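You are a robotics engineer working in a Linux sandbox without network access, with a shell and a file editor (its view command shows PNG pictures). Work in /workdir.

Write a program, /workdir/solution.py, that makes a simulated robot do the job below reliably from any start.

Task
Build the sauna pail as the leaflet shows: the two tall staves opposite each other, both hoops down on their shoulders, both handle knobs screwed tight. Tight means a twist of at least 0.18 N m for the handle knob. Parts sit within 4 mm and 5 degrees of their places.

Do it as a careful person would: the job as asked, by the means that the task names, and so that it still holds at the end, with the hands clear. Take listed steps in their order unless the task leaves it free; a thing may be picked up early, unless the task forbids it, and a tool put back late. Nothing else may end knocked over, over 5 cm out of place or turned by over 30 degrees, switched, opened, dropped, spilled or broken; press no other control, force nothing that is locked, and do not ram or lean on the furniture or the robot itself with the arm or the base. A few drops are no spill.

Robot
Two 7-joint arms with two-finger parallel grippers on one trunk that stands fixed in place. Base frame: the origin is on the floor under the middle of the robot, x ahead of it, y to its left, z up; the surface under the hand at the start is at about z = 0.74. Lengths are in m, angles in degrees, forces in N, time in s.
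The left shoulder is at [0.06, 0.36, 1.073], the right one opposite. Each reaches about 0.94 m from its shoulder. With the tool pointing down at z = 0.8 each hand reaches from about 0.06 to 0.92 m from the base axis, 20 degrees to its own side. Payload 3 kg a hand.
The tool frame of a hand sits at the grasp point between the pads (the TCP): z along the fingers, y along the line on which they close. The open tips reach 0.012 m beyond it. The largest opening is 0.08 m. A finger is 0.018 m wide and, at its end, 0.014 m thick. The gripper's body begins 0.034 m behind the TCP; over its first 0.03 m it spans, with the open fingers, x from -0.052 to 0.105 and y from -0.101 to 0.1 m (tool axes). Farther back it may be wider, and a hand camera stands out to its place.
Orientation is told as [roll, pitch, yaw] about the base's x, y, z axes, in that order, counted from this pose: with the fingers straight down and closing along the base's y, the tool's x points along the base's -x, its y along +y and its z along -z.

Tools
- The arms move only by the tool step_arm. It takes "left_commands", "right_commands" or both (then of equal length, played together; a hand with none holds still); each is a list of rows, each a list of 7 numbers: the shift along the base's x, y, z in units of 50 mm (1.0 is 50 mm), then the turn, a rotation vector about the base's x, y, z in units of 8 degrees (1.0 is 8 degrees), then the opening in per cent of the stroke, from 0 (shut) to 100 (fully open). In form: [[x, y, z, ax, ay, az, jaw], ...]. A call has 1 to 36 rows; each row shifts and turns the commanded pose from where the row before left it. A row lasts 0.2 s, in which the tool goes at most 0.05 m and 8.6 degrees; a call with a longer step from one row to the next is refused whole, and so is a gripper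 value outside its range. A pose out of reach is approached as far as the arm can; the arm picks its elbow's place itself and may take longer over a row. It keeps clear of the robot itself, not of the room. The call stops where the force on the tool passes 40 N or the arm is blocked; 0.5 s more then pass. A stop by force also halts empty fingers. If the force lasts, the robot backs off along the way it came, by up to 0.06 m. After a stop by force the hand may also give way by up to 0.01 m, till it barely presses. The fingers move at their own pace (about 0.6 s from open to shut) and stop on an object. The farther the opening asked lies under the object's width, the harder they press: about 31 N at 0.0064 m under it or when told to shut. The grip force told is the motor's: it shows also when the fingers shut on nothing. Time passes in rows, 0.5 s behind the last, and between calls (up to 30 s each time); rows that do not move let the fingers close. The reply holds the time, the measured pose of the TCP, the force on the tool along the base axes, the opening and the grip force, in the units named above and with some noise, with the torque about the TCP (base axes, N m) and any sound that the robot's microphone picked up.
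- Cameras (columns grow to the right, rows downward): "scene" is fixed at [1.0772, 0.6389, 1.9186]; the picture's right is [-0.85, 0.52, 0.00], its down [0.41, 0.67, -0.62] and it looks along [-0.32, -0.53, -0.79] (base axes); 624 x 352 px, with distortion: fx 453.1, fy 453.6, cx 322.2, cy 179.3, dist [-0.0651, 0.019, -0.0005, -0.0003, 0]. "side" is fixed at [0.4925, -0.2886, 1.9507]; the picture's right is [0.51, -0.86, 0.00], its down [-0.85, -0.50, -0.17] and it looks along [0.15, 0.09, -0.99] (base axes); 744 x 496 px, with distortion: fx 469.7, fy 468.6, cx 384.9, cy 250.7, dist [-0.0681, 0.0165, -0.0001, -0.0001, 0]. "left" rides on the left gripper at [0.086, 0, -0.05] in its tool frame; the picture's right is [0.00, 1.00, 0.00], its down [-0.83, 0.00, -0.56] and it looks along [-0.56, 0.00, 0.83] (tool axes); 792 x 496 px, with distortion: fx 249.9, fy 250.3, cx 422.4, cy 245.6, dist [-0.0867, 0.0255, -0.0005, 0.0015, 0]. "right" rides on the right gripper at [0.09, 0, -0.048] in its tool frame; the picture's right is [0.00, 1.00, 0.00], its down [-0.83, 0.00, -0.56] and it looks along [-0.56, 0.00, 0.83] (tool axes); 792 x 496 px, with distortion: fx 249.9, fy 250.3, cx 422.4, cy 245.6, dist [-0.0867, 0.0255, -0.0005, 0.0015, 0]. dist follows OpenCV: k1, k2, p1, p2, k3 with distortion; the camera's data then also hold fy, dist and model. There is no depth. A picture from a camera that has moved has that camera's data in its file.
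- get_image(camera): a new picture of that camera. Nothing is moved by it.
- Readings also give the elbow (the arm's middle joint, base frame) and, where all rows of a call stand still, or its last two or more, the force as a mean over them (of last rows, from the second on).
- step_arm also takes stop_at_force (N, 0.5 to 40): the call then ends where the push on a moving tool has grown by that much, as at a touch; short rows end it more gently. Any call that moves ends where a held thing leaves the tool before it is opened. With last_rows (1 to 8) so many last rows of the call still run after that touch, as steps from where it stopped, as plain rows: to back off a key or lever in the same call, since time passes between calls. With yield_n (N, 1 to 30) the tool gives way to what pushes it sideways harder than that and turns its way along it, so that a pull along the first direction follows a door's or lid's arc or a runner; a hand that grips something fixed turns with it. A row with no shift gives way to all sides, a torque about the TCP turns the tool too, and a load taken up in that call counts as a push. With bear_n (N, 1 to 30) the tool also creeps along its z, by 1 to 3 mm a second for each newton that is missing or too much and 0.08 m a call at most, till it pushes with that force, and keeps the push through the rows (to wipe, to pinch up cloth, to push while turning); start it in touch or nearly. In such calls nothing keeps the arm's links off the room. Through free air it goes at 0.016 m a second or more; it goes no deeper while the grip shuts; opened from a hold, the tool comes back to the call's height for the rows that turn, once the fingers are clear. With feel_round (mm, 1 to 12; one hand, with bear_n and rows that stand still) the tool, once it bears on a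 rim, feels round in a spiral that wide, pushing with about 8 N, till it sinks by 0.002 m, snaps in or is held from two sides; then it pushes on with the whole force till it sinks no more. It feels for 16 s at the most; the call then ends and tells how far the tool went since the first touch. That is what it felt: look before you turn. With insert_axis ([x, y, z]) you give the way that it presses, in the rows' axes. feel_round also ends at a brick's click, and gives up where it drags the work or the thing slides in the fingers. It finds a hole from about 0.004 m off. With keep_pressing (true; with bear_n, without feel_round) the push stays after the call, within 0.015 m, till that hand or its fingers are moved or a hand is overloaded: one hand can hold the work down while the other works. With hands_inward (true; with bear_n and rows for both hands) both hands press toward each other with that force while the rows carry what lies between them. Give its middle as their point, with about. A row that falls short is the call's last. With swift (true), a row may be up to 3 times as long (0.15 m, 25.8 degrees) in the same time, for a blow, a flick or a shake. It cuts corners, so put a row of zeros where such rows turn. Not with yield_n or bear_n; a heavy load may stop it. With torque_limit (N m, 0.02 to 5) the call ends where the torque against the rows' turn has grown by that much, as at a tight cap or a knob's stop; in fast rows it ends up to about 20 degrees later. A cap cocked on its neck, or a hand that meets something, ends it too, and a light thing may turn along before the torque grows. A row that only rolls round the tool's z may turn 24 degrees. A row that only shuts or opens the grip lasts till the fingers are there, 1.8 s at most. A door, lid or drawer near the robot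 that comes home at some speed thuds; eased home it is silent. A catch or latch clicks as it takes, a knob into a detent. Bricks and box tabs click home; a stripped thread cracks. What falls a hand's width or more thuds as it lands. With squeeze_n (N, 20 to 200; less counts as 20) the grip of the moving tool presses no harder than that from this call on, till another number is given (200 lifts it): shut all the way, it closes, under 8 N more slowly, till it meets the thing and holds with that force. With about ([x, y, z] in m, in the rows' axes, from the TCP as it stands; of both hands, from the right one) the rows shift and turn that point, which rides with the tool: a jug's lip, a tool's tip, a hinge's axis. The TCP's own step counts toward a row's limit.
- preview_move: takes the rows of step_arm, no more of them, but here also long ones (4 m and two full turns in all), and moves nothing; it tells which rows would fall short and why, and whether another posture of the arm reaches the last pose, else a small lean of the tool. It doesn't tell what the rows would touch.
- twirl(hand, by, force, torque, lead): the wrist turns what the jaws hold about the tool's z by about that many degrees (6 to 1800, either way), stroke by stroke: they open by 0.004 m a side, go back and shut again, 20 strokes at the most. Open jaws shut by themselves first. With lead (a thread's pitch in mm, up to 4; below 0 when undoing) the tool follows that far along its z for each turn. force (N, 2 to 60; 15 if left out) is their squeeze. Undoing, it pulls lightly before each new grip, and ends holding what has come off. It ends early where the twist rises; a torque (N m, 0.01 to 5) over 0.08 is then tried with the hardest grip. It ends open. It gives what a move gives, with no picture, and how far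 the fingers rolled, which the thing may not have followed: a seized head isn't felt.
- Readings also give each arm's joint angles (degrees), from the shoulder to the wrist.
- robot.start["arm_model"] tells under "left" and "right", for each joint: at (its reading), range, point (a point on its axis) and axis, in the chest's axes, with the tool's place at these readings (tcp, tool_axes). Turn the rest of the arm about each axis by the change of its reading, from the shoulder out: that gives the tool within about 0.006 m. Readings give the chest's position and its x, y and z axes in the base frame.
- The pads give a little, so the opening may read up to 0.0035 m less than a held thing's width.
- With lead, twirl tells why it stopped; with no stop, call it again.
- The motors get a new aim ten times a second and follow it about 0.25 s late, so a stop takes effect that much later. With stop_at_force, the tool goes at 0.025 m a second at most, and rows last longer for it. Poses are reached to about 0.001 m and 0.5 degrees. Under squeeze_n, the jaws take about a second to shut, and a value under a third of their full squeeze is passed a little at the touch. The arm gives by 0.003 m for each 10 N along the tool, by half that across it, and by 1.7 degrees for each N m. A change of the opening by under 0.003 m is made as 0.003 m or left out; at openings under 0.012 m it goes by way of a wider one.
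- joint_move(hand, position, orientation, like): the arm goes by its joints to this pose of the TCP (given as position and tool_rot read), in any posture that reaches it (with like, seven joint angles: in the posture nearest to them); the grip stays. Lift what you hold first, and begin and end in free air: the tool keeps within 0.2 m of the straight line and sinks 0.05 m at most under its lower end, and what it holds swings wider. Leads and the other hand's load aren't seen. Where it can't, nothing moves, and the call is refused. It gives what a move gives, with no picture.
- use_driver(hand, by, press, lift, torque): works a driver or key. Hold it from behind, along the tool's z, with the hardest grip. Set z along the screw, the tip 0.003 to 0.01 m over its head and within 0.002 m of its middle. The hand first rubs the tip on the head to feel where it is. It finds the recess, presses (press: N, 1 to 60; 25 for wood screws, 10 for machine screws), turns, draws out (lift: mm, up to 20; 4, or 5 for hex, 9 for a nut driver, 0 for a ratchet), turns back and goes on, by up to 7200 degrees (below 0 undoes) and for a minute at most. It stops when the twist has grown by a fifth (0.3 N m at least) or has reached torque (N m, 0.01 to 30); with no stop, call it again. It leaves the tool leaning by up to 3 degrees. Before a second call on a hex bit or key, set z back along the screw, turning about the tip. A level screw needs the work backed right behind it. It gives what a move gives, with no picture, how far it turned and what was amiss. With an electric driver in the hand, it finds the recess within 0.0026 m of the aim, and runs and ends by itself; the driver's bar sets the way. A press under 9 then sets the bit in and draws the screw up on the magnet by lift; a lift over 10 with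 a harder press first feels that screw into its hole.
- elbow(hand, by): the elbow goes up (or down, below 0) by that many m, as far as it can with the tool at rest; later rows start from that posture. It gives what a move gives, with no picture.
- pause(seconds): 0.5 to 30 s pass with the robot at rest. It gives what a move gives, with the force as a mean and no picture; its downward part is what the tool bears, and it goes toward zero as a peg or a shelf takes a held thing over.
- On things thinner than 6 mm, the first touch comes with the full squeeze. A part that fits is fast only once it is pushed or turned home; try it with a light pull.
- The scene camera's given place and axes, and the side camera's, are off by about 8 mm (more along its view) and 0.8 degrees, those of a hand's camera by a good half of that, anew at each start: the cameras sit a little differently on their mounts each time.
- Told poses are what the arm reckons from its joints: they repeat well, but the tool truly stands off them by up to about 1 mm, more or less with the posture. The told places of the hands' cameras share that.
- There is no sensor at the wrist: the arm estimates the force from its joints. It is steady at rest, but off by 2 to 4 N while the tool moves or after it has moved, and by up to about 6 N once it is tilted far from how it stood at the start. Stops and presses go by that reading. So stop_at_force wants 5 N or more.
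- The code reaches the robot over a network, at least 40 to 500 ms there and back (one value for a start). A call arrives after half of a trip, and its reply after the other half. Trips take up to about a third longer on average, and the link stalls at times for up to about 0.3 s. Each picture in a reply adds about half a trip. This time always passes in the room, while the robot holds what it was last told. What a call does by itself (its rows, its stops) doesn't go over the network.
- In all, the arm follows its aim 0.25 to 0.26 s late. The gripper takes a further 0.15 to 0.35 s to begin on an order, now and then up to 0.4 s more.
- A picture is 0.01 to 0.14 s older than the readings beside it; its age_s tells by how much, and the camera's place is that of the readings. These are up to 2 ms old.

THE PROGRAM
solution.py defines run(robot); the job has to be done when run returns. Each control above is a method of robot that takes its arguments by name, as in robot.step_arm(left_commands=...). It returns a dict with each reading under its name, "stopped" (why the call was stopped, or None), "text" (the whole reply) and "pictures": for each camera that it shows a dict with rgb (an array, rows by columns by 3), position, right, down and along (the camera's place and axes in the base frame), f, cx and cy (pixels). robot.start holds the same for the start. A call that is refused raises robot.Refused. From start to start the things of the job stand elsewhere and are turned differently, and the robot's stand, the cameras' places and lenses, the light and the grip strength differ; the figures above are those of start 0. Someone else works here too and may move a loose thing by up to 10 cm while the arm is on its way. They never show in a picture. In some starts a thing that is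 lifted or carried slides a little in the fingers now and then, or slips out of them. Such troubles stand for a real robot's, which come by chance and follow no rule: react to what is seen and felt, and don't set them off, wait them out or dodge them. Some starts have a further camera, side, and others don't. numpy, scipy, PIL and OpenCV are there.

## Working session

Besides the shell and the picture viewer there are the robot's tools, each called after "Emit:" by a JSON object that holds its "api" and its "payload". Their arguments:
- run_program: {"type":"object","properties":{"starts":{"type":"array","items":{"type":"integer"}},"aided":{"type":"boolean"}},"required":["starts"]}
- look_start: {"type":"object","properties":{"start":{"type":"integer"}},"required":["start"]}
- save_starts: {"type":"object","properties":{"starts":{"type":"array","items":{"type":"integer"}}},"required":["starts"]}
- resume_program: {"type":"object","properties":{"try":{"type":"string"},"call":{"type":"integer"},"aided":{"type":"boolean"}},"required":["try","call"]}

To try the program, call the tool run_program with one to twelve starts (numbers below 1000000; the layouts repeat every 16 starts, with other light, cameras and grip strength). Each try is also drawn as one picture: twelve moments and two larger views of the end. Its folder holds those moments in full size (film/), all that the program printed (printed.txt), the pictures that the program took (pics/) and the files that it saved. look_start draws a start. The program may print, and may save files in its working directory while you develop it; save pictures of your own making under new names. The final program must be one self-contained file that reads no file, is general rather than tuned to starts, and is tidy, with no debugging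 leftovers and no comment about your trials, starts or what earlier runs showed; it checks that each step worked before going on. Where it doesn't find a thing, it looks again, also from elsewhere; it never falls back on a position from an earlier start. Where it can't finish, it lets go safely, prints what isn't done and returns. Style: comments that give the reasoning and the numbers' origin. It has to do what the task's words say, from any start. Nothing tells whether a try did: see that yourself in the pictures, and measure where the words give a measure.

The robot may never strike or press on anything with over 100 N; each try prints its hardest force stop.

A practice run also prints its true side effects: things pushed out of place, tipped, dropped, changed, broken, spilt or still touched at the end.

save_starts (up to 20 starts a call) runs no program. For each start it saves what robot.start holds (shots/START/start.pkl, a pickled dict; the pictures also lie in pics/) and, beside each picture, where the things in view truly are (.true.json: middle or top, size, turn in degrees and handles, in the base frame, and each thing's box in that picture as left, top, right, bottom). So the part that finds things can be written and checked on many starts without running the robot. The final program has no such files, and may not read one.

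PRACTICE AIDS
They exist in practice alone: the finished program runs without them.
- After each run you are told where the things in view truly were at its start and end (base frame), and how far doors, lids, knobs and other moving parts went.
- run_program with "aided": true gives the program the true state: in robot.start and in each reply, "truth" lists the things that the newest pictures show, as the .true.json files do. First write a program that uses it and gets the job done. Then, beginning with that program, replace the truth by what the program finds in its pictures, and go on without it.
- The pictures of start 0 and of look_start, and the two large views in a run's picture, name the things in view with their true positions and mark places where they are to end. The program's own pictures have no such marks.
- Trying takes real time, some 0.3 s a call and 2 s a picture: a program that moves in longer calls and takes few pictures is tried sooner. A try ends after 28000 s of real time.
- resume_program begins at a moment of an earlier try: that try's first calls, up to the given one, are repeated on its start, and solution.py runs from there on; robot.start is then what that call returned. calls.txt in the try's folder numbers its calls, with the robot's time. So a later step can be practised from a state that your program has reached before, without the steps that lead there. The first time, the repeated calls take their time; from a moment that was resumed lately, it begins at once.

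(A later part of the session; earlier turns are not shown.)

View /workdir/v/scenes0.png

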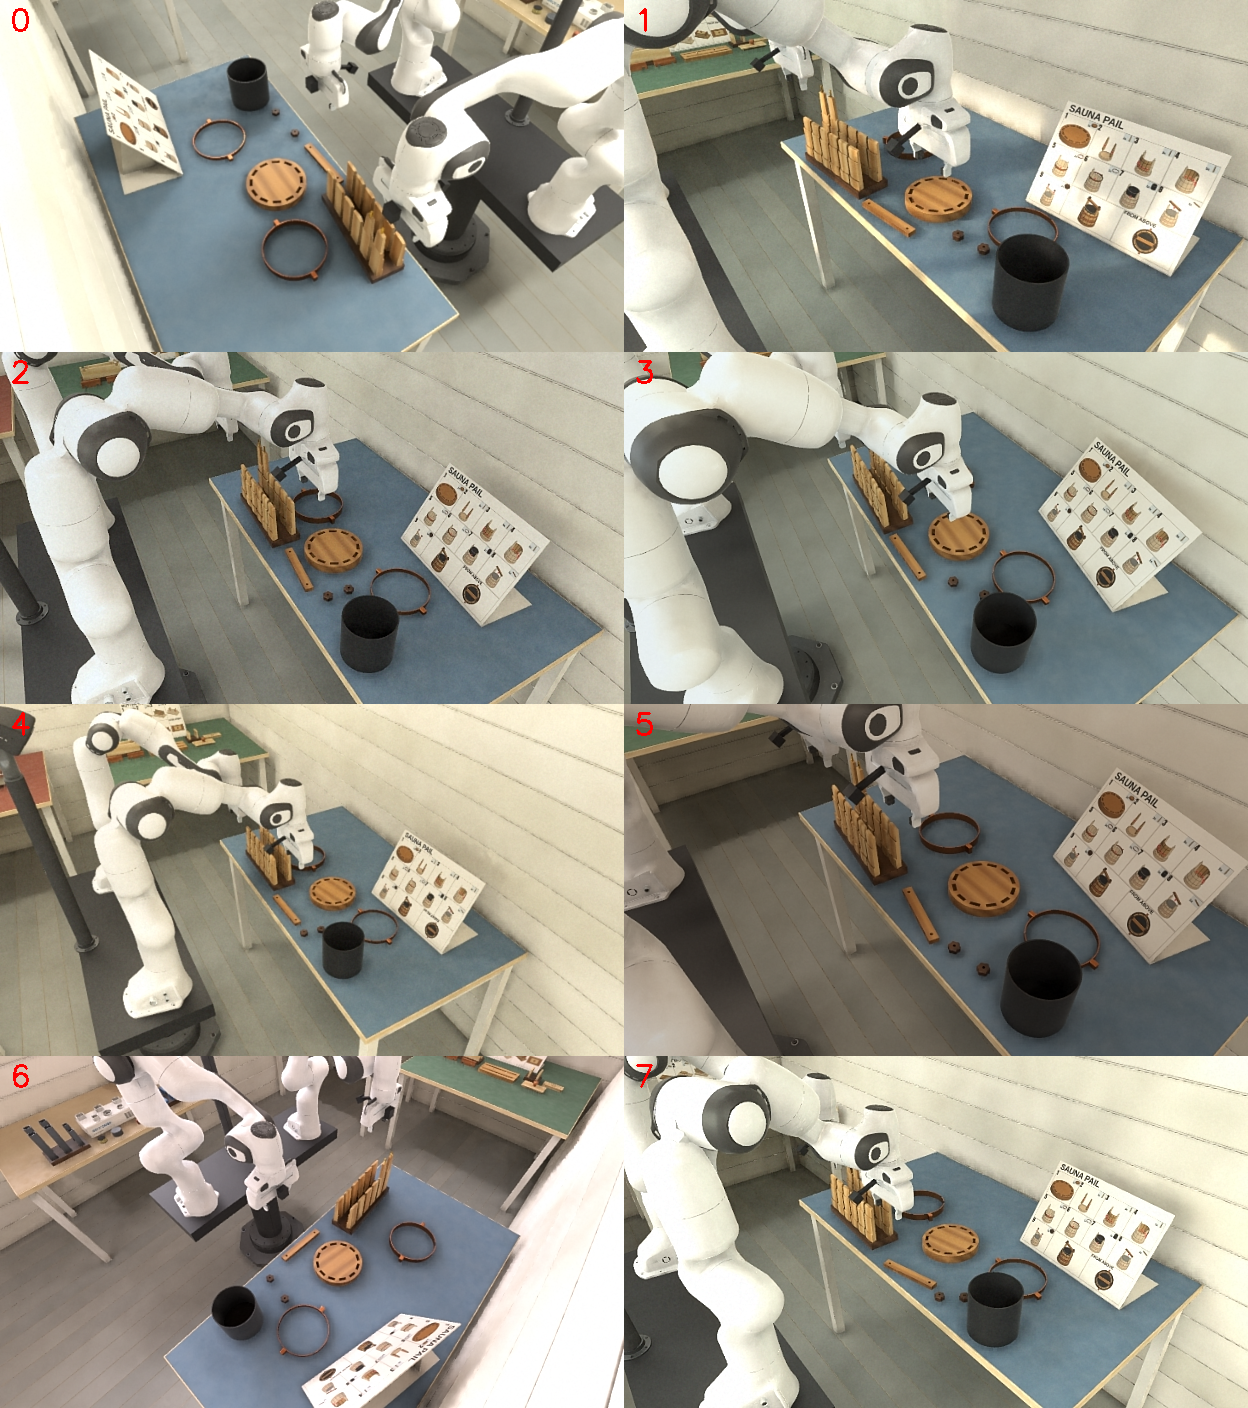

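View /workdir/v/scenes1.png

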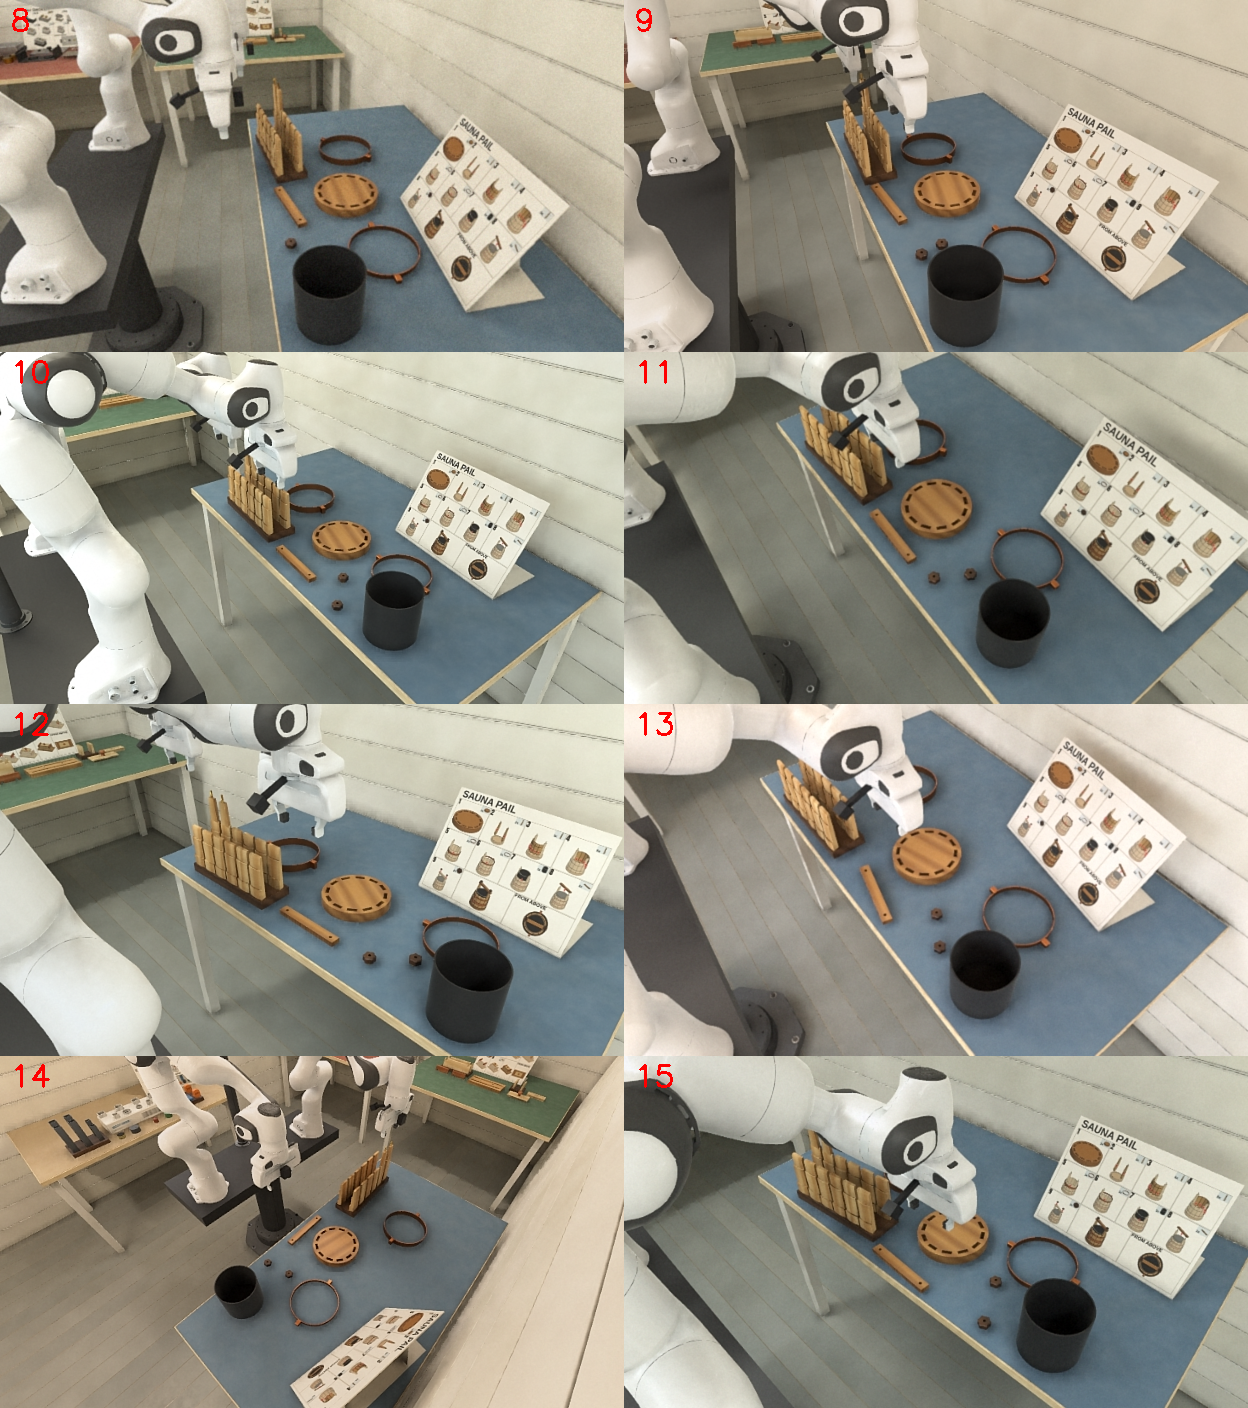

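```bash
cd /workdir; python3 -c "
import json
for i in range(16):
    T={}
    for c in ['scene','side','left','right']:
        for t in json.load(open(f'shots/{i}/pics/000_{c}.true.json'))['things']:
            T[(t['name'],tuple(t['centre']))]=t
    print(i)
    for k,t in T.items():
        if 'stave' in k[0]: continue
        print('   ',t['name'],t['centre'],t['size'],t['yaw'])
    st=[t for k,t in T.items() if 'stave' in k[0]]
    print('   ',[(t['name'][0],t['centre'][:2],t['yaw']) for t in st], set(tuple(t['size']) for t in st))
"
```

```text
0
    pail bottom [0.74, -0.18, 0.754] [0.19, 0.19, 0.028] -86.0
    wide hoop [0.805, 0.055, 0.752] [0.222, 0.186, 0.024] -88.0
    narrow hoop [0.819, -0.458, 0.747] [0.214, 0.178, 0.014] -91.0
    pail liner [0.632, -0.595, 0.809] [0.142, 0.142, 0.139] -89.0
    [('t', [0.648, 0.231], 85.0), ('s', [0.557, -0.026], 85.0), ('s', [0.562, 0.026], 85.0), ('s', [0.567, 0.079], 85.0), ('s', [0.572, 0.132], 85.0), ('s', [0.577, 0.185], 85.0), ('t', [0.643, 0.178], 85.0), ('s', [0.582, 0.237], 85.0), ('s', [0.623, -0.033], 85.0), ('s', [0.628, 0.02], 85.0), ('s', [0.633, 0.073], 85.0), ('s', [0.638, 0.126], 85.0)] {(0.048, 0.02, 0.145), (0.048, 0.02, 0.238)}
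1
    pail bottom [0.726, -0.207, 0.754] [0.19, 0.19, 0.028] -79.0
    wide hoop [0.866, 0.105, 0.752] [0.222, 0.186, 0.024] -55.0
    narrow hoop [0.81, -0.45, 0.747] [0.214, 0.178, 0.014] -90.0
    pail liner [0.631, -0.617, 0.809] [0.142, 0.142, 0.139] -85.0
    [('t', [0.619, 0.243], 93.0), ('s', [0.569, -0.026], 93.0), ('s', [0.566, 0.027], 93.0), ('s', [0.562, 0.08], 93.0), ('s', [0.559, 0.133], 93.0), ('s', [0.556, 0.186], 93.0), ('t', [0.622, 0.19], 93.0), ('s', [0.553, 0.239], 93.0), ('s', [0.635, -0.022], 93.0), ('s', [0.631, 0.031], 93.0), ('s', [0.628, 0.084], 93.0), ('s', [0.625, 0.137], 93.0)] {(0.048, 0.02, 0.145), (0.048, 0.02, 0.238)}
2
    pail bottom [0.735, -0.194, 0.754] [0.19, 0.19, 0.028] -89.0
    wide hoop [0.809, 0.05, 0.752] [0.222, 0.186, 0.024] -88.0
    narrow hoop [0.82, -0.444, 0.747] [0.214, 0.178, 0.014] -85.0
    pail liner [0.616, -0.571, 0.809] [0.142, 0.142, 0.139] -93.0
    [('t', [0.66, 0.214], 88.0), ('s', [0.583, -0.049], 88.0), ('s', [0.586, 0.004], 88.0), ('s', [0.588, 0.057], 88.0), ('s', [0.59, 0.11], 88.0), ('s', [0.592, 0.163], 88.0), ('t', [0.658, 0.161], 88.0), ('s', [0.594, 0.216], 88.0), ('s', [0.649, -0.051], 88.0), ('s', [0.652, 0.002], 88.0), ('s', [0.654, 0.055], 88.0), ('s', [0.656, 0.108], 88.0)] {(0.048, 0.02, 0.145), (0.048, 0.02, 0.238)}
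3
    pail bottom [0.736, -0.2, 0.754] [0.19, 0.19, 0.028] -91.0
    wide hoop [0.858, 0.074, 0.752] [0.222, 0.186, 0.024] -58.0
    narrow hoop [0.81, -0.431, 0.747] [0.214, 0.178, 0.014] -91.0
    pail liner [0.62, -0.566, 0.809] [0.142, 0.142, 0.139] -83.0
    [('t', [0.637, 0.224], 86.0), ('s', [0.554, -0.036], 86.0), ('s', [0.558, 0.017], 86.0), ('s', [0.561, 0.07], 86.0), ('s', [0.564, 0.123], 86.0), ('s', [0.568, 0.175], 86.0), ('t', [0.633, 0.171], 86.0), ('s', [0.571, 0.228], 86.0), ('s', [0.62, -0.04], 86.0), ('s', [0.623, 0.013], 86.0), ('s', [0.627, 0.065], 86.0), ('s', [0.63, 0.118], 86.0)] {(0.048, 0.02, 0.145), (0.048, 0.02, 0.238)}
4
    pail bottom [0.782, -0.209, 0.754] [0.19, 0.19, 0.028] -74.0
    wide hoop [0.808, 0.086, 0.752] [0.222, 0.186, 0.024] -95.0
    narrow hoop [0.825, -0.454, 0.747] [0.214, 0.178, 0.014] -91.0
    pail liner [0.619, -0.553, 0.809] [0.142, 0.142, 0.139] -85.0
    [('t', [0.664, 0.233], 89.0), ('s', [0.595, -0.032], 89.0), ('s', [0.596, 0.021], 89.0), ('s', [0.596, 0.074], 89.0), ('s', [0.597, 0.127], 89.0), ('s', [0.598, 0.18], 89.0), ('t', [0.664, 0.18], 89.0), ('s', [0.598, 0.233], 89.0), ('s', [0.661, -0.032], 89.0), ('s', [0.662, 0.021], 89.0), ('s', [0.662, 0.074], 89.0), ('s', [0.663, 0.127], 89.0)] {(0.048, 0.02, 0.145), (0.048, 0.02, 0.238)}
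5
    pail bottom [0.775, -0.219, 0.754] [0.19, 0.19, 0.028] -87.0
    wide hoop [0.853, 0.038, 0.752] [0.222, 0.186, 0.024] -92.0
    narrow hoop [0.817, -0.462, 0.747] [0.214, 0.178, 0.014] -89.0
    pail liner [0.634, -0.552, 0.809] [0.142, 0.142, 0.139] -92.0
    [('t', [0.659, 0.257], 84.0), ('s', [0.566, 0.001], 84.0), ('s', [0.571, 0.054], 84.0), ('s', [0.577, 0.106], 84.0), ('s', [0.583, 0.159], 84.0), ('s', [0.588, 0.212], 84.0), ('t', [0.654, 0.205], 84.0), ('s', [0.594, 0.264], 84.0), ('s', [0.631, -0.006], 84.0), ('s', [0.637, 0.047], 84.0), ('s', [0.643, 0.099], 84.0), ('s', [0.648, 0.152], 84.0)] {(0.048, 0.02, 0.145), (0.048, 0.02, 0.238)}
6
    pail bottom [0.73, -0.187, 0.754] [0.19, 0.19, 0.028] -97.0
    wide hoop [0.898, 0.094, 0.752] [0.222, 0.186, 0.024] -84.0
    narrow hoop [0.81, -0.467, 0.747] [0.214, 0.178, 0.014] -90.0
    pail liner [0.627, -0.584, 0.809] [0.142, 0.142, 0.139] -85.0
    [('t', [0.638, 0.249], 94.0), ('s', [0.592, -0.02], 94.0), ('s', [0.588, 0.033], 94.0), ('s', [0.584, 0.085], 94.0), ('s', [0.58, 0.138], 94.0), ('s', [0.576, 0.191], 94.0), ('t', [0.642, 0.196], 94.0), ('s', [0.572, 0.244], 94.0), ('s', [0.658, -0.015], 94.0), ('s', [0.654, 0.038], 94.0), ('s', [0.65, 0.091], 94.0), ('s', [0.646, 0.143], 94.0)] {(0.048, 0.02, 0.145), (0.048, 0.02, 0.238)}
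7
    pail bottom [0.775, -0.187, 0.754] [0.19, 0.19, 0.028] -76.0
    wide hoop [0.853, 0.084, 0.752] [0.222, 0.186, 0.024] -106.0
    narrow hoop [0.816, -0.454, 0.747] [0.214, 0.178, 0.014] -100.0
    pail liner [0.613, -0.55, 0.809] [0.142, 0.142, 0.139] -86.0
    [('t', [0.656, 0.252], 86.0), ('s', [0.574, -0.009], 86.0), ('s', [0.577, 0.044], 86.0), ('s', [0.58, 0.097], 86.0), ('s', [0.584, 0.15], 86.0), ('s', [0.587, 0.203], 86.0), ('t', [0.653, 0.199], 86.0), ('s', [0.59, 0.256], 86.0), ('s', [0.64, -0.013], 86.0), ('s', [0.643, 0.04], 86.0), ('s', [0.646, 0.093], 86.0), ('s', [0.65, 0.146], 86.0)] {(0.048, 0.02, 0.145), (0.048, 0.02, 0.238)}
8
    pail bottom [0.779, -0.203, 0.754] [0.19, 0.19, 0.028] -87.0
    wide hoop [0.85, 0.07, 0.752] [0.222, 0.186, 0.024] -52.0
    narrow hoop [0.81, -0.45, 0.747] [0.214, 0.178, 0.014] -90.0
    pail liner [0.633, -0.607, 0.809] [0.142, 0.142, 0.139] -95.0
    [('t', [0.624, 0.218], 98.0), ('s', [0.595, -0.054], 98.0), ('s', [0.588, -0.001], 98.0), ('s', [0.581, 0.051], 98.0), ('s', [0.573, 0.104], 98.0), ('s', [0.566, 0.156], 98.0), ('t', [0.631, 0.165], 98.0), ('s', [0.559, 0.209], 98.0), ('s', [0.661, -0.044], 98.0), ('s', [0.653, 0.008], 98.0), ('s', [0.646, 0.06], 98.0), ('s', [0.639, 0.113], 98.0)] {(0.048, 0.02, 0.145), (0.048, 0.02, 0.238)}
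9
    pail bottom [0.752, -0.202, 0.754] [0.19, 0.19, 0.028] -99.0
    wide hoop [0.803, 0.06, 0.752] [0.222, 0.186, 0.024] -70.0
    narrow hoop [0.81, -0.489, 0.747] [0.214, 0.178, 0.014] -86.0
    pail liner [0.61, -0.593, 0.809] [0.142, 0.142, 0.139] -90.0
    [('t', [0.635, 0.24], 89.0), ('s', [0.563, -0.023], 89.0), ('s', [0.564, 0.03], 89.0), ('s', [0.565, 0.083], 89.0), ('s', [0.567, 0.136], 89.0), ('s', [0.568, 0.189], 89.0), ('t', [0.634, 0.187], 89.0), ('s', [0.569, 0.242], 89.0), ('s', [0.629, -0.024], 89.0), ('s', [0.63, 0.029], 89.0), ('s', [0.631, 0.081], 89.0), ('s', [0.633, 0.134], 89.0)] {(0.048, 0.02, 0.145), (0.048, 0.02, 0.238)}
10
    pail bottom [0.77, -0.212, 0.754] [0.19, 0.19, 0.028] -104.0
    wide hoop [0.848, 0.083, 0.752] [0.222, 0.186, 0.024] -97.0
    narrow hoop [0.81, -0.45, 0.747] [0.214, 0.178, 0.014] -90.0
    pail liner [0.627, -0.596, 0.809] [0.142, 0.142, 0.139] -87.0
    [('t', [0.665, 0.218], 88.0), ('s', [0.59, -0.045], 88.0), ('s', [0.592, 0.008], 88.0), ('s', [0.594, 0.061], 88.0), ('s', [0.595, 0.114], 88.0), ('s', [0.597, 0.167], 88.0), ('t', [0.663, 0.165], 88.0), ('s', [0.599, 0.22], 88.0), ('s', [0.656, -0.047], 88.0), ('s', [0.658, 0.006], 88.0), ('s', [0.66, 0.059], 88.0), ('s', [0.661, 0.112], 88.0)] {(0.048, 0.02, 0.145), (0.048, 0.02, 0.238)}
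11
    pail bottom [0.722, -0.186, 0.754] [0.19, 0.19, 0.028] -86.0
    wide hoop [0.829, 0.077, 0.752] [0.222, 0.186, 0.024] -67.0
    narrow hoop [0.81, -0.45, 0.747] [0.214, 0.178, 0.014] -90.0
    pail liner [0.631, -0.581, 0.809] [0.142, 0.142, 0.139] -91.0
    [('t', [0.63, 0.249], 94.0), ('s', [0.582, -0.02], 94.0), ('s', [0.578, 0.033], 94.0), ('s', [0.575, 0.086], 94.0), ('s', [0.571, 0.139], 94.0), ('s', [0.567, 0.192], 94.0), ('t', [0.633, 0.196], 94.0), ('s', [0.564, 0.245], 94.0), ('s', [0.648, -0.015], 94.0), ('s', [0.644, 0.038], 94.0), ('s', [0.641, 0.09], 94.0), ('s', [0.637, 0.143], 94.0)] {(0.048, 0.02, 0.145), (0.048, 0.02, 0.238)}
12
    pail bottom [0.776, -0.189, 0.754] [0.19, 0.19, 0.028] -117.0
    wide hoop [0.819, 0.128, 0.752] [0.222, 0.186, 0.024] -88.0
    narrow hoop [0.812, -0.49, 0.747] [0.214, 0.178, 0.014] -92.0
    pail liner [0.618, -0.604, 0.809] [0.142, 0.142, 0.139] -86.0
    [('t', [0.639, 0.264], 92.0), ('s', [0.583, -0.003], 92.0), ('s', [0.581, 0.05], 92.0), ('s', [0.579, 0.103], 92.0), ('s', [0.577, 0.156], 92.0), ('s', [0.575, 0.209], 92.0), ('t', [0.641, 0.211], 92.0), ('s', [0.573, 0.262], 92.0), ('s', [0.649, -0.001], 92.0), ('s', [0.647, 0.052], 92.0), ('s', [0.645, 0.105], 92.0), ('s', [0.643, 0.158], 92.0)] {(0.048, 0.02, 0.145), (0.048, 0.02, 0.238)}
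13
    pail bottom [0.76, -0.196, 0.754] [0.19, 0.19, 0.028] -71.0
    wide hoop [0.89, 0.091, 0.752] [0.222, 0.186, 0.024] -115.0
    narrow hoop [0.827, -0.496, 0.747] [0.214, 0.178, 0.014] -92.0
    pail liner [0.627, -0.589, 0.809] [0.142, 0.142, 0.139] -83.0
    [('t', [0.622, 0.256], 92.0), ('s', [0.564, -0.011], 92.0), ('s', [0.562, 0.042], 92.0), ('s', [0.561, 0.095], 92.0), ('s', [0.559, 0.148], 92.0), ('s', [0.558, 0.201], 92.0), ('t', [0.624, 0.203], 92.0), ('s', [0.557, 0.254], 92.0), ('s', [0.63, -0.009], 92.0), ('s', [0.628, 0.044], 92.0), ('s', [0.627, 0.097], 92.0), ('s', [0.625, 0.15], 92.0)] {(0.048, 0.02, 0.145), (0.048, 0.02, 0.238)}
14
    pail bottom [0.724, -0.203, 0.754] [0.19, 0.19, 0.028] -98.0
    wide hoop [0.889, 0.076, 0.752] [0.222, 0.186, 0.024] -93.0
    narrow hoop [0.826, -0.444, 0.747] [0.214, 0.178, 0.014] -83.0
    pail liner [0.629, -0.614, 0.809] [0.142, 0.142, 0.139] -93.0
    [('t', [0.636, 0.268], 94.0), ('s', [0.587, 0.0], 94.0), ('s', [0.583, 0.053], 94.0), ('s', [0.58, 0.105], 94.0), ('s', [0.577, 0.158], 94.0), ('s', [0.573, 0.211], 94.0), ('t', [0.639, 0.215], 94.0), ('s', [0.57, 0.264], 94.0), ('s', [0.653, 0.004], 94.0), ('s', [0.649, 0.057], 94.0), ('s', [0.646, 0.11], 94.0), ('s', [0.642, 0.163], 94.0)] {(0.048, 0.02, 0.145), (0.048, 0.02, 0.238)}
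15
    pail bottom [0.729, -0.217, 0.754] [0.19, 0.19, 0.028] -90.0
    wide hoop [0.857, 0.065, 0.752] [0.222, 0.186, 0.024] -122.0
    narrow hoop [0.81, -0.45, 0.747] [0.214, 0.178, 0.014] -90.0
    pail liner [0.623, -0.593, 0.809] [0.142, 0.142, 0.139] -79.0
    [('t', [0.629, 0.23], 95.0), ('s', [0.584, -0.039], 95.0), ('s', [0.58, 0.013], 95.0), ('s', [0.576, 0.066], 95.0), ('s', [0.572, 0.119], 95.0), ('s', [0.567, 0.172], 95.0), ('t', [0.633, 0.177], 95.0), ('s', [0.563, 0.225], 95.0), ('s', [0.65, -0.034], 95.0), ('s', [0.646, 0.019], 95.0), ('s', [0.642, 0.072], 95.0), ('s', [0.637, 0.124], 95.0)] {(0.048, 0.02, 0.145), (0.048, 0.02, 0.238)}
```

```bash
cd /workdir; mkdir -p dev; cat > dev/base.py <<'EOF'
import numpy as np, cv2, pickle
from scipy.spatial.transform import Rotation as Rot
R0=np.diag([-1.,1,-1])
def Rrpy(r,p,y): return Rot.from_euler('xyz',[r,p,y],degrees=True).as_matrix()@R0
class Arm:
    def __init__(s,robot,name,rep):
        s.robot=robot; s.name=name; s.jaw=100; s.upd(rep)
    def upd(s,rep):
        s.rep=rep; s.p=np.array(rep[s.name+'_position']); s.R=Rrpy(*rep[s.name+'_tool_rot'])
        s.F=np.array(rep[s.name+'_contact_force']); s.w=rep[s.name+'_gripper_width']
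    def rows(s,p,R=None,jaw=None,step=0.04,ang=8):
        if R is None: R=s.R
        if jaw is not None: s.jaw=jaw
        d=np.array(p)-s.p; rv=Rot.from_matrix(R@s.R.T).as_rotvec(degrees=True)
        n=max(1,int(np.ceil(np.linalg.norm(d)/step)),int(np.ceil(np.linalg.norm(rv)/ang)))
        return [list(d/n/0.05)+list(rv/n/8)+[s.jaw] for _ in range(n)]
    def go(s,p,R=None,jaw=None,step=0.04,ang=8,**kw):
        rows=s.rows(p,R,jaw,step,ang)
        for i in range(0,len(rows),36):
            rep=s.robot.step_arm(**{s.name+'_commands':rows[i:i+36]},**kw); s.upd(rep)
            if rep['stopped']: print('STOPPED',rep['stopped']); break
        print(s.name,'go',np.round(p,4),'->',s.p,rep[s.name+'_tool_rot'],s.F,s.w,rep['clock'],list(rep.get('pictures',{}).keys()))
        return rep
    def pic(s,tag=None):
        rep=s.robot.get_image(camera=s.name)
        if tag: pickle.dump(rep,open(tag+'.pkl','wb'))
        return rep
EOF
cat dev/base.py > solution.py; cat >> solution.py <<'EOF'
def run(robot):
    L=Arm(robot,'left',robot.start); R=Arm(robot,'right',robot.start)
    print(robot.start.get('truth'))
    print([k for k in dir(robot) if not k.startswith('_')])
    rep=R.go([0.75,-0.40,1.05],Rrpy(0,-10,0)); print(rep['text']); print(R.pic('leaf0')['text'])
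    R.go([0.85,-0.40,1.02],Rrpy(0,-20,0)); R.pic('leaf1')
    R.go([0.85,-0.52,1.02],Rrpy(0,-20,0)); R.pic('leaf2')
    R.go([0.80,-0.45,1.0],Rrpy(0,-35,0)); R.pic('leaf3')
    R.go([0.75,-0.18,0.92],Rrpy(0,0,0)); R.pic('bot0')
    R.go([0.75,-0.18,0.90],Rrpy(0,30,0)); R.pic('bot1')
    R.go([0.6,-0.3,1.05],Rrpy(0,0,0))
    print(robot.preview_move(right_commands=[[10,0,0,0,0,0,100]])['text'])
EOF
```

```text
(no output)
```

Emit:
{"api": "run_program", "payload": {"starts": [0], "aided": true}}

```text
start 0: the program ran to its end; ended at 14 s after 14 calls; force stops 0; side effects: none; picture: runs/002_start0/film.png
truly, at the start (base frame, m): pail bottom middle [0.74, -0.18, 0.754], turned -86.0 degrees; tall handle stave middle [0.648, 0.231, 0.866], turned 85.0 degrees; short stave middle [0.557, -0.026, 0.819], turned 85.0 degrees; short stave middle [0.562, 0.026, 0.819], turned 85.0 degrees; short stave middle [0.567, 0.079, 0.819], turned 85.0 degrees; short stave middle [0.572, 0.132, 0.819], turned 85.0 degrees; short stave middle [0.577, 0.185, 0.819], turned 85.0 degrees; tall handle stave middle [0.643, 0.178, 0.866], turned 85.0 degrees; short stave middle [0.582, 0.237, 0.819], turned 85.0 degrees; short stave middle [0.623, -0.033, 0.819], turned 85.0 degrees; short stave middle [0.628, 0.02, 0.819], turned 85.0 degrees; short stave middle [0.633, 0.073, 0.819], turned 85.0 degrees; short stave middle [0.638, 0.126, 0.819], turned 85.0 degrees; wide hoop middle [0.805, 0.055, 0.752], turned -88.0 degrees; narrow hoop middle [0.819, -0.458, 0.747], turned -91.0 degrees; pail liner middle [0.632, -0.595, 0.809], turned -89.0 degrees
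truly, at the end (base frame, m): pail bottom middle [0.74, -0.18, 0.754], turned -86.0 degrees; tall handle stave middle [0.648, 0.231, 0.866], turned 85.0 degrees; short stave middle [0.557, -0.026, 0.819], turned 85.0 degrees; short stave middle [0.562, 0.026, 0.819], turned 85.0 degrees; short stave middle [0.567, 0.079, 0.819], turned 85.0 degrees; short stave middle [0.572, 0.132, 0.819], turned 85.0 degrees; short stave middle [0.577, 0.185, 0.819], turned 85.0 degrees; tall handle stave middle [0.643, 0.178, 0.866], turned 85.0 degrees; short stave middle [0.582, 0.237, 0.819], turned 85.0 degrees; short stave middle [0.623, -0.033, 0.819], turned 85.0 degrees; short stave middle [0.628, 0.02, 0.819], turned 85.0 degrees; short stave middle [0.633, 0.073, 0.819], turned 85.0 degrees; short stave middle [0.638, 0.126, 0.819], turned 85.0 degrees; wide hoop middle [0.805, 0.055, 0.752], turned -88.0 degrees; narrow hoop middle [0.819, -0.458, 0.747], turned -91.0 degrees; pail liner middle [0.632, -0.595, 0.809], turned -89.0 degrees
, 0.819], 'size': [0.048, 0.02, 0.145], 'yaw': 85.0, 'tilt': 0, 'foot_top_z': [0.747, 0.892]}, {'name': 'short stave', 'centre': [0.633, 0.073, 0.819], 'size': [0.048, 0.02, 0.145], 'yaw': 85.0, 'tilt': 0, 'foot_top_z': [0.747, 0.892]}, {'name': 'short stave', 'centre': [0.638, 0.126, 0.819], 'size': [0.048, 0.02, 0.145], 'yaw': 85.0, 'tilt': 0, 'foot_top_z': [0.747, 0.892]}, {'name': 'wide hoop', 'centre': [0.805, 0.055, 0.752], 'size': [0.222, 0.186, 0.024], 'yaw': -88.0, 'tilt': 0, 'foot_top_z': [0.74, 0.764]}, {'name': 'narrow hoop', 'centre': [0.819, -0.458, 0.747], 'size': [0.214, 0.178, 0.014], 'yaw': -91.0, 'tilt': 0, 'foot_top_z': [0.74, 0.754]}, {'name': 'pail liner', 'centre': [0.632, -0.595, 0.809], 'size': [0.142, 0.142,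 0.139], 'yaw': -89.0, 'tilt': 0, 'foot_top_z': [0.74, 0.879]}]
['Refused', 'start']
right go [ 0.75 -0.4   1.05] -> [ 0.7495 -0.4     1.0498] [0.1, -9.8, 0.0] [-0.9 -1.   0.9] 0.0801 2.3 []
clock: 2.3
left_position: [0.6395, 0.2706, 1.0654]
left_tool_rot: [0.0, 0.0, -0.1]
left_contact_force: [-0.6, -0.8, -0.1]
left_moment: [0.13, 0.0, 0.05]
left_gripper_width: 0.0801
left_gripper_force: 0.0
left_joint angles: [4.5, 6.9, 4.4, 110.7, -0.6, 62.4, 9.1]
left_elbow: [0.1792, 0.3441, 1.377]
right_position: [0.7495, -0.4, 1.0498]
right_tool_rot: [0.1, -9.8, 0.0]
right_contact_force: [-0.9, -1.0, 0.9]
right_moment: [0.17, 0.03, 0.12]
right_gripper_width: 0.0801
right_gripper_force: 0.0
right_joint angles: [-0.2, 20.8, -3.8, 96.2, 2.6, 53.3, -5.0]
right_elbow: [0.249, -0.3661, 1.3392]
right joints allow a turn about the tool's z of: [130.0, -210.0]
chest position: [0.0, -0.0003, 1.0731]
chest axes: [[1.0, 0.0, 0.0], [0.0, 1.0, 0.0001], [0.0, -0.0001, 1.0]]
taken
right go [ 0.85 -0.4   1.02] -> [ 0.8502 -0.3996  1.0199] [0.0, -20.1, 0.1] [-1.6 -1.4  1.1] 0.0801 3.8 []
right go [ 0.85 -0.52  1.02] -> [ 0.8499 -0.5188  1.0202] [0.2, -20.2, 0.2] [0.3 1.5 0.5] 0.0801 5.2 []
right go [ 0.8  -0.45  1.  ] -> [ 0.7997 -0.4512  1.0006] [-0.5, -34.8, -0.1] [ 0.9 -1.9  0.8] 0.0801 6.8 []
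right go [ 0.75 -0.18  0.92] -> [ 0.7508 -0.1797  0.9197] [0.0, -0.2, -0.3] [-0.2 -0.2  0.3] 0.0801 9.1 []
right go [ 0.75 -0.18  0.9 ] -> [ 0.7505 -0.1804  0.9033] [0.2, 24.8, 0.1] [ 1.9 -0.7 -3. ] 0.0801 11.0 []
right go [ 0.6  -0.3   1.05] -> [ 0.6005 -0.2998  1.05  ] [0.0, 0.2, -0.3] [ 1.2 -0.5  0.3] 0.0801 14.2 []
right hand would fall short: row 1 (row 1: the arm is stretched; short by 0.26 m and 0.0 degrees; no clear posture reaches the last pose from here)
```

```bash
cd /workdir; ls -R runs/002_start0 | head -60; cat runs/002_start0/calls.txt; head -c 600 runs/002_start0/printed.txt; python3 -c "
import pickle,cv2
for t in ['leaf1','leaf2','leaf3']:
    r=pickle.load(open(f'runs/002_start0/{t}.pkl','rb'))
    im=r['pictures']['right']['rgb'][::-1,::-1]
    cv2.imwrite(f'v/{t}.png',cv2.resize(im,None,fx=2,fy=2,interpolation=cv2.INTER_CUBIC)[...,::-1])
print({k:v for k,v in r.items() if k!='pictures'})
" | cut -c1-1500
```

```text
runs/002_start0:
bot0.pkl
bot1.pkl
calls.txt
film
film.png
leaf0.pkl
leaf1.pkl
leaf2.pkl
leaf3.pkl
pics
printed.txt
solution.py

runs/002_start0/film:
00_0s.png
01_0s.png
02_5s.png
03_5s.png
04_5s.png
05_5s.png
06_11s.png
07_11s.png
08_11s.png
09_11s.png
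10_14s.png
11_14s.png

runs/002_start0/pics:
000_left.json
000_left.png
000_right.json
000_right.png
000_scene.json
000_scene.png
000_side.json
000_side.png
002_right.json
002_right.png
004_right.json
004_right.png
007_right.json
007_right.png
009_right.json
009_right.png
011_right.json
011_right.png
014_right.json
014_right.png
1 2.3 s step_arm
2 2.4 s get_image
3 3.8 s step_arm
4 3.8 s get_image
5 5.2 s step_arm
6 5.3 s get_image
7 6.8 s step_arm
8 6.9 s get_image
9 9.1 s step_arm
10 9.2 s get_image
11 11.0 s step_arm
12 11.0 s get_image
13 14.2 s step_arm
14 14.3 s preview_move
[{'name': 'pail bottom', 'centre': [0.74, -0.18, 0.754], 'size': [0.19, 0.19, 0.028], 'yaw': -86.0, 'tilt': 0, 'foot_top_z': [0.74, 0.768]}, {'name': 'tall handle stave', 'centre': [0.648, 0.231, 0.866], 'size': [0.048, 0.02, 0.238], 'yaw': 85.0, 'tilt': 0, 'foot_top_z': [0.747, 0.985]}, {'name': 'short stave', 'centre': [0.557, -0.026, 0.819], 'size': [0.048, 0.02, 0.145], 'yaw': 85.0, 'tilt': 0, 'foot_top_z': [0.747, 0.892]}, {'name': 'short stave', 'centre': [0.562, 0.026, 0.819], 'size': [0.048, 0.02, 0.145], 'yaw': 85.0, 'tilt': 0, 'foot_top_z': [0.747, 0.892]}, {'name': 'short stave', 'c{'stopped': None, 'text': 'taken', 'taken': '', 'truth': [{'name': 'pail bottom', 'centre': [0.74, -0.18, 0.754], 'size': [0.19, 0.19, 0.028], 'yaw': -86.0, 'tilt': 0, 'foot_top_z': [0.74, 0.768]}, {'name': 'tall handle stave', 'centre': [0.648, 0.231, 0.866], 'size': [0.048, 0.02, 0.238], 'yaw': 85.0, 'tilt': 0, 'foot_top_z': [0.747, 0.985]}, {'name': 'short stave', 'centre': [0.557, -0.026, 0.819], 'size': [0.048, 0.02, 0.145], 'yaw': 85.0, 'tilt': 0, 'foot_top_z': [0.747, 0.892]}, {'name': 'short stave', 'centre': [0.562, 0.026, 0.819], 'size': [0.048, 0.02, 0.145], 'yaw': 85.0, 'tilt': 0, 'foot_top_z':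 [0.747, 0.892]}, {'name': 'short stave', 'centre': [0.567, 0.079, 0.819], 'size': [0.048, 0.02, 0.145], 'yaw': 85.0, 'tilt': 0, 'foot_top_z': [0.747, 0.892]}, {'name': 'short stave', 'centre': [0.572, 0.132, 0.819], 'size': [0.048, 0.02, 0.145], 'yaw': 85.0, 'tilt': 0, 'foot_top_z': [0.747, 0.892]}, {'name': 'short stave', 'centre': [0.577, 0.185, 0.819], 'size': [0.048, 0.02, 0.145], 'yaw': 85.0, 'tilt': 0, 'foot_top_z': [0.747, 0.892]}, {'name': 'tall handle stave', 'centre': [0.643, 0.178, 0.866], 'size': [0.048, 0.02, 0.238], 'yaw': 85.0, 'tilt': 0, 'foot_top_z': [0.747, 0.985]}, {'name': 'short stave', 'centre': [0.582, 0.237, 0.819], 'size': [0.048, 0.02, 0.145], 'yaw': 85.0, 'tilt': 0, 'foot_top_z': [0.747, 0.892]}, {'name': 'short stave', 'centre': [0.623, -0.033, 0.819], 'size': [0.048, 0.02, 0.145], 'yaw': 85.0, 'tilt': 0, 'foot_top_z': [0.747, 0.892]}, {'name': '
```

View /workdir/v/leaf2.png

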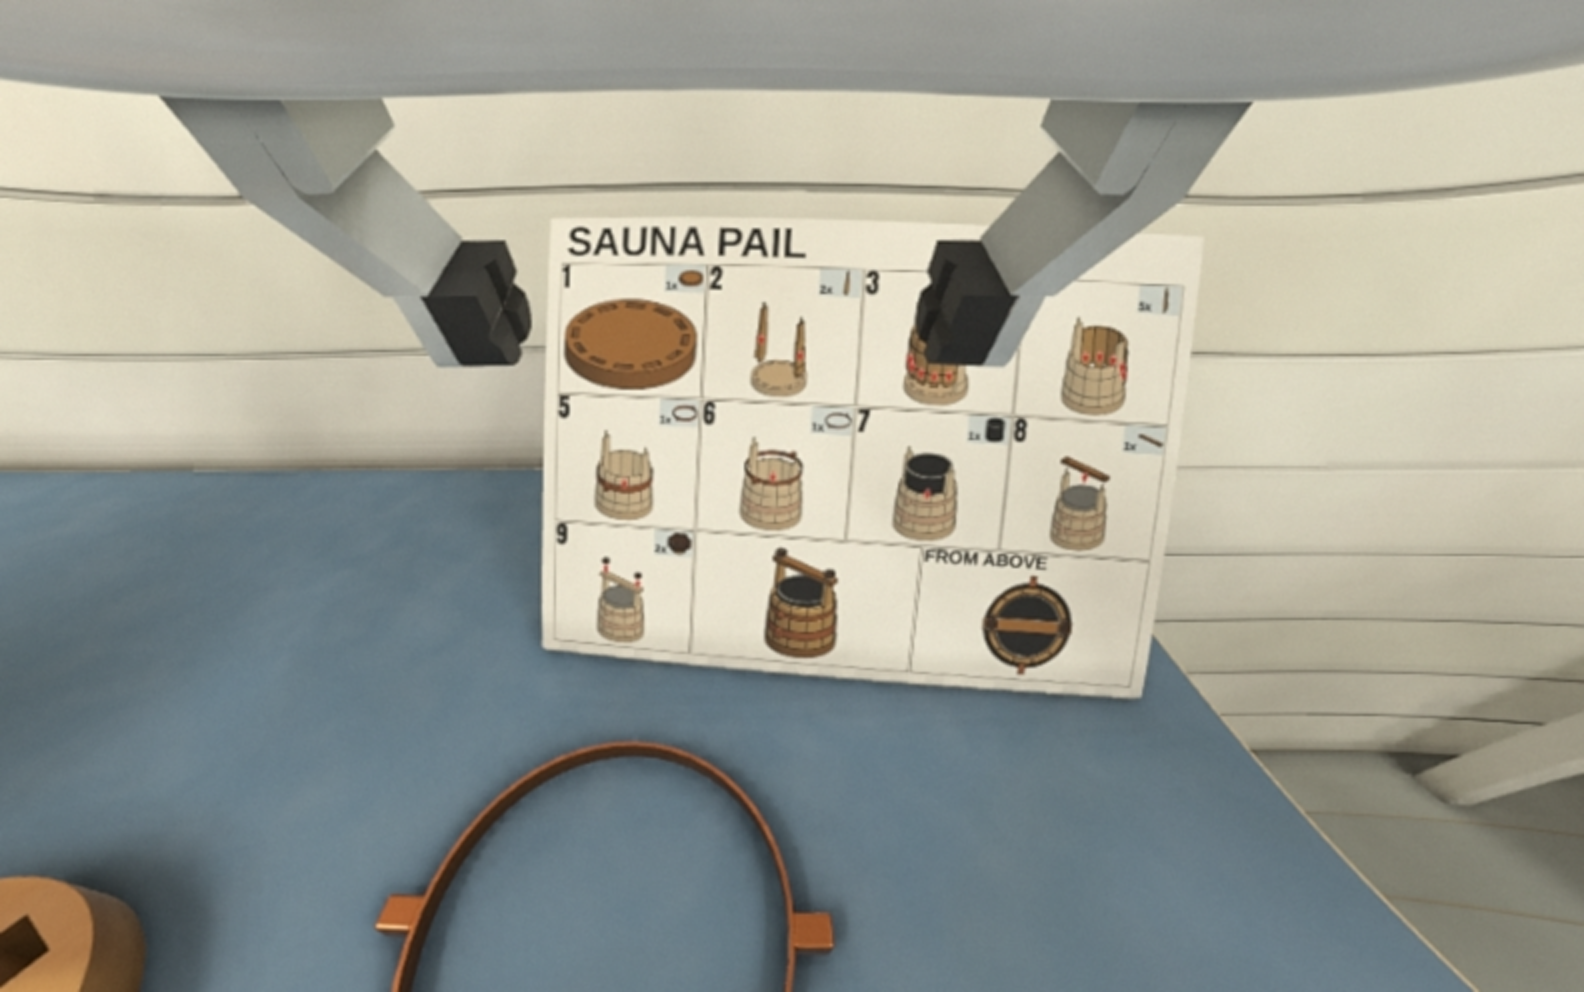

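```bash
cd /workdir; cat dev/base.py > solution.py; cat >> solution.py <<'EOF'
def run(robot):
    L=Arm(robot,'left',robot.start); R=Arm(robot,'right',robot.start)
    R.go([0.85,-0.45,1.02],Rrpy(0,-20,0),jaw=100)
    R.go([0.97,-0.41,0.97],Rrpy(0,-25,0)); R.pic('leaf1')
    R.go([0.97,-0.54,0.97],Rrpy(0,-25,0)); R.pic('leaf2')
    R.go([0.94,-0.54,0.90],Rrpy(0,-25,0)); R.pic('leaf3')
    R.go([0.94,-0.42,0.90],Rrpy(0,-25,0)); R.pic('leaf4')
    R.go([0.83,-0.42,0.84],Rrpy(0,0,0)); R.pic('nh0')
    R.go([0.80,-0.36,0.79],Rrpy(0,0,0)); R.pic('nh1')
    R.go([0.75,-0.18,0.85],Rrpy(0,0,0)); R.pic('bot0')
    R.go([0.72,-0.18,0.81],Rrpy(0,0,0)); R.pic('bot1')
    R.go([0.70,-0.18,0.85],Rrpy(0,25,0)); R.pic('bot2')
    R.go([0.60,-0.2,0.85],Rrpy(0,20,0)); R.pic('bar0')
    R.go([0.58,-0.2,0.80],Rrpy(0,0,0)); R.pic('bar1')
    R.go([0.60,-0.34,0.80],Rrpy(0,0,0)); R.pic('knob0')
    R.go([0.58,-0.34,0.80],Rrpy(0,20,0)); R.pic('knob1')
    R.go([0.55,-0.32,0.79],Rrpy(0,-30,0)); R.pic('knob2')
    R.go([0.55,-0.32,1.0],Rrpy(0,0,0))
    R.go([0.62,-0.59,1.0],Rrpy(0,10,0)); R.pic('liner0')
    R.go([0.6,-0.25,1.0],Rrpy(0,0,0))
    R.go([0.59,-0.14,0.86],Rrpy(0,-35,85)); R.pic('rackend0')
    R.go([0.56,-0.11,0.84],Rrpy(0,-45,85)); R.pic('rackend1')
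    R.go([0.6,-0.3,1.05],Rrpy(0,0,0))
    L.go([0.45,0.2,1.06],Rrpy(0,-20,0))
    L.go([0.46,0.2,0.90],Rrpy(0,-45,0)); L.pic('rack0')
    L.go([0.50,0.2,0.86],Rrpy(0,-55,0)); L.pic('rack1')
    L.go([0.50,0.2,1.06],Rrpy(0,-20,0))
    L.go([0.62,0.2,1.04],Rrpy(0,0,0)); L.pic('rack2')
    L.go([0.62,0.1,1.04],Rrpy(0,20,0)); L.pic('rack3')
    L.go([0.62,0.38,1.06],Rrpy(0,0,-90))
    L.go([0.63,0.32,0.97],Rrpy(0,-40,-95)); L.pic('rack4')
    L.go([0.65,0.31,0.86],Rrpy(0,-50,-95)); L.pic('rack5')
    L.go([0.65,0.4,1.06],Rrpy(0,0,-60))
    L.go([0.78,0.15,1.06],Rrpy(0,0,-60))
    L.go([0.82,0.1,0.92],Rrpy(0,0,-90)); L.pic('wh0')
    L.go([0.81,0.15,0.82],Rrpy(0,-10,-90)); L.pic('wh1')
EOF
cat > dev/show.py <<'EOF'
import sys,pickle,cv2,numpy as np
# usage: show.py out scale run tag[:x0,y0,x1,y1] ...   (pictures are turned 180 deg)
out,sc,run=sys.argv[1],float(sys.argv[2]),sys.argv[3]
ims=[]
for t in sys.argv[4:]:
    box=None
    if ':' in t: t,b=t.split(':'); box=list(map(int,b.split(',')))
    r=pickle.load(open(f'{run}/{t}.pkl','rb'))
    im=list(r['pictures'].values())[0]['rgb'][::-1,::-1]
    if box: im=im[box[1]:box[3],box[0]:box[2]]
    im=cv2.resize(np.ascontiguousarray(im),None,fx=sc,fy=sc,interpolation=cv2.INTER_CUBIC)
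    cv2.putText(im,t,(5,20),0,0.7,(255,0,0),2); ims.append(im)
H=max(i.shape[0] for i in ims); W=max(i.shape[1] for i in ims)
ims=[np.pad(i,((0,H-i.shape[0]),(0,W-i.shape[1]),(0,0))) for i in ims]
nc=max(1,min(len(ims),1700//W))
while len(ims)%nc: ims.append(np.zeros_like(ims[0]))
cv2.imwrite(f'v/{out}.png',np.vstack([np.hstack(ims[i:i+nc]) for i in range(0,len(ims),nc)])[...,::-1])
EOF
```

```text
(no output)
```

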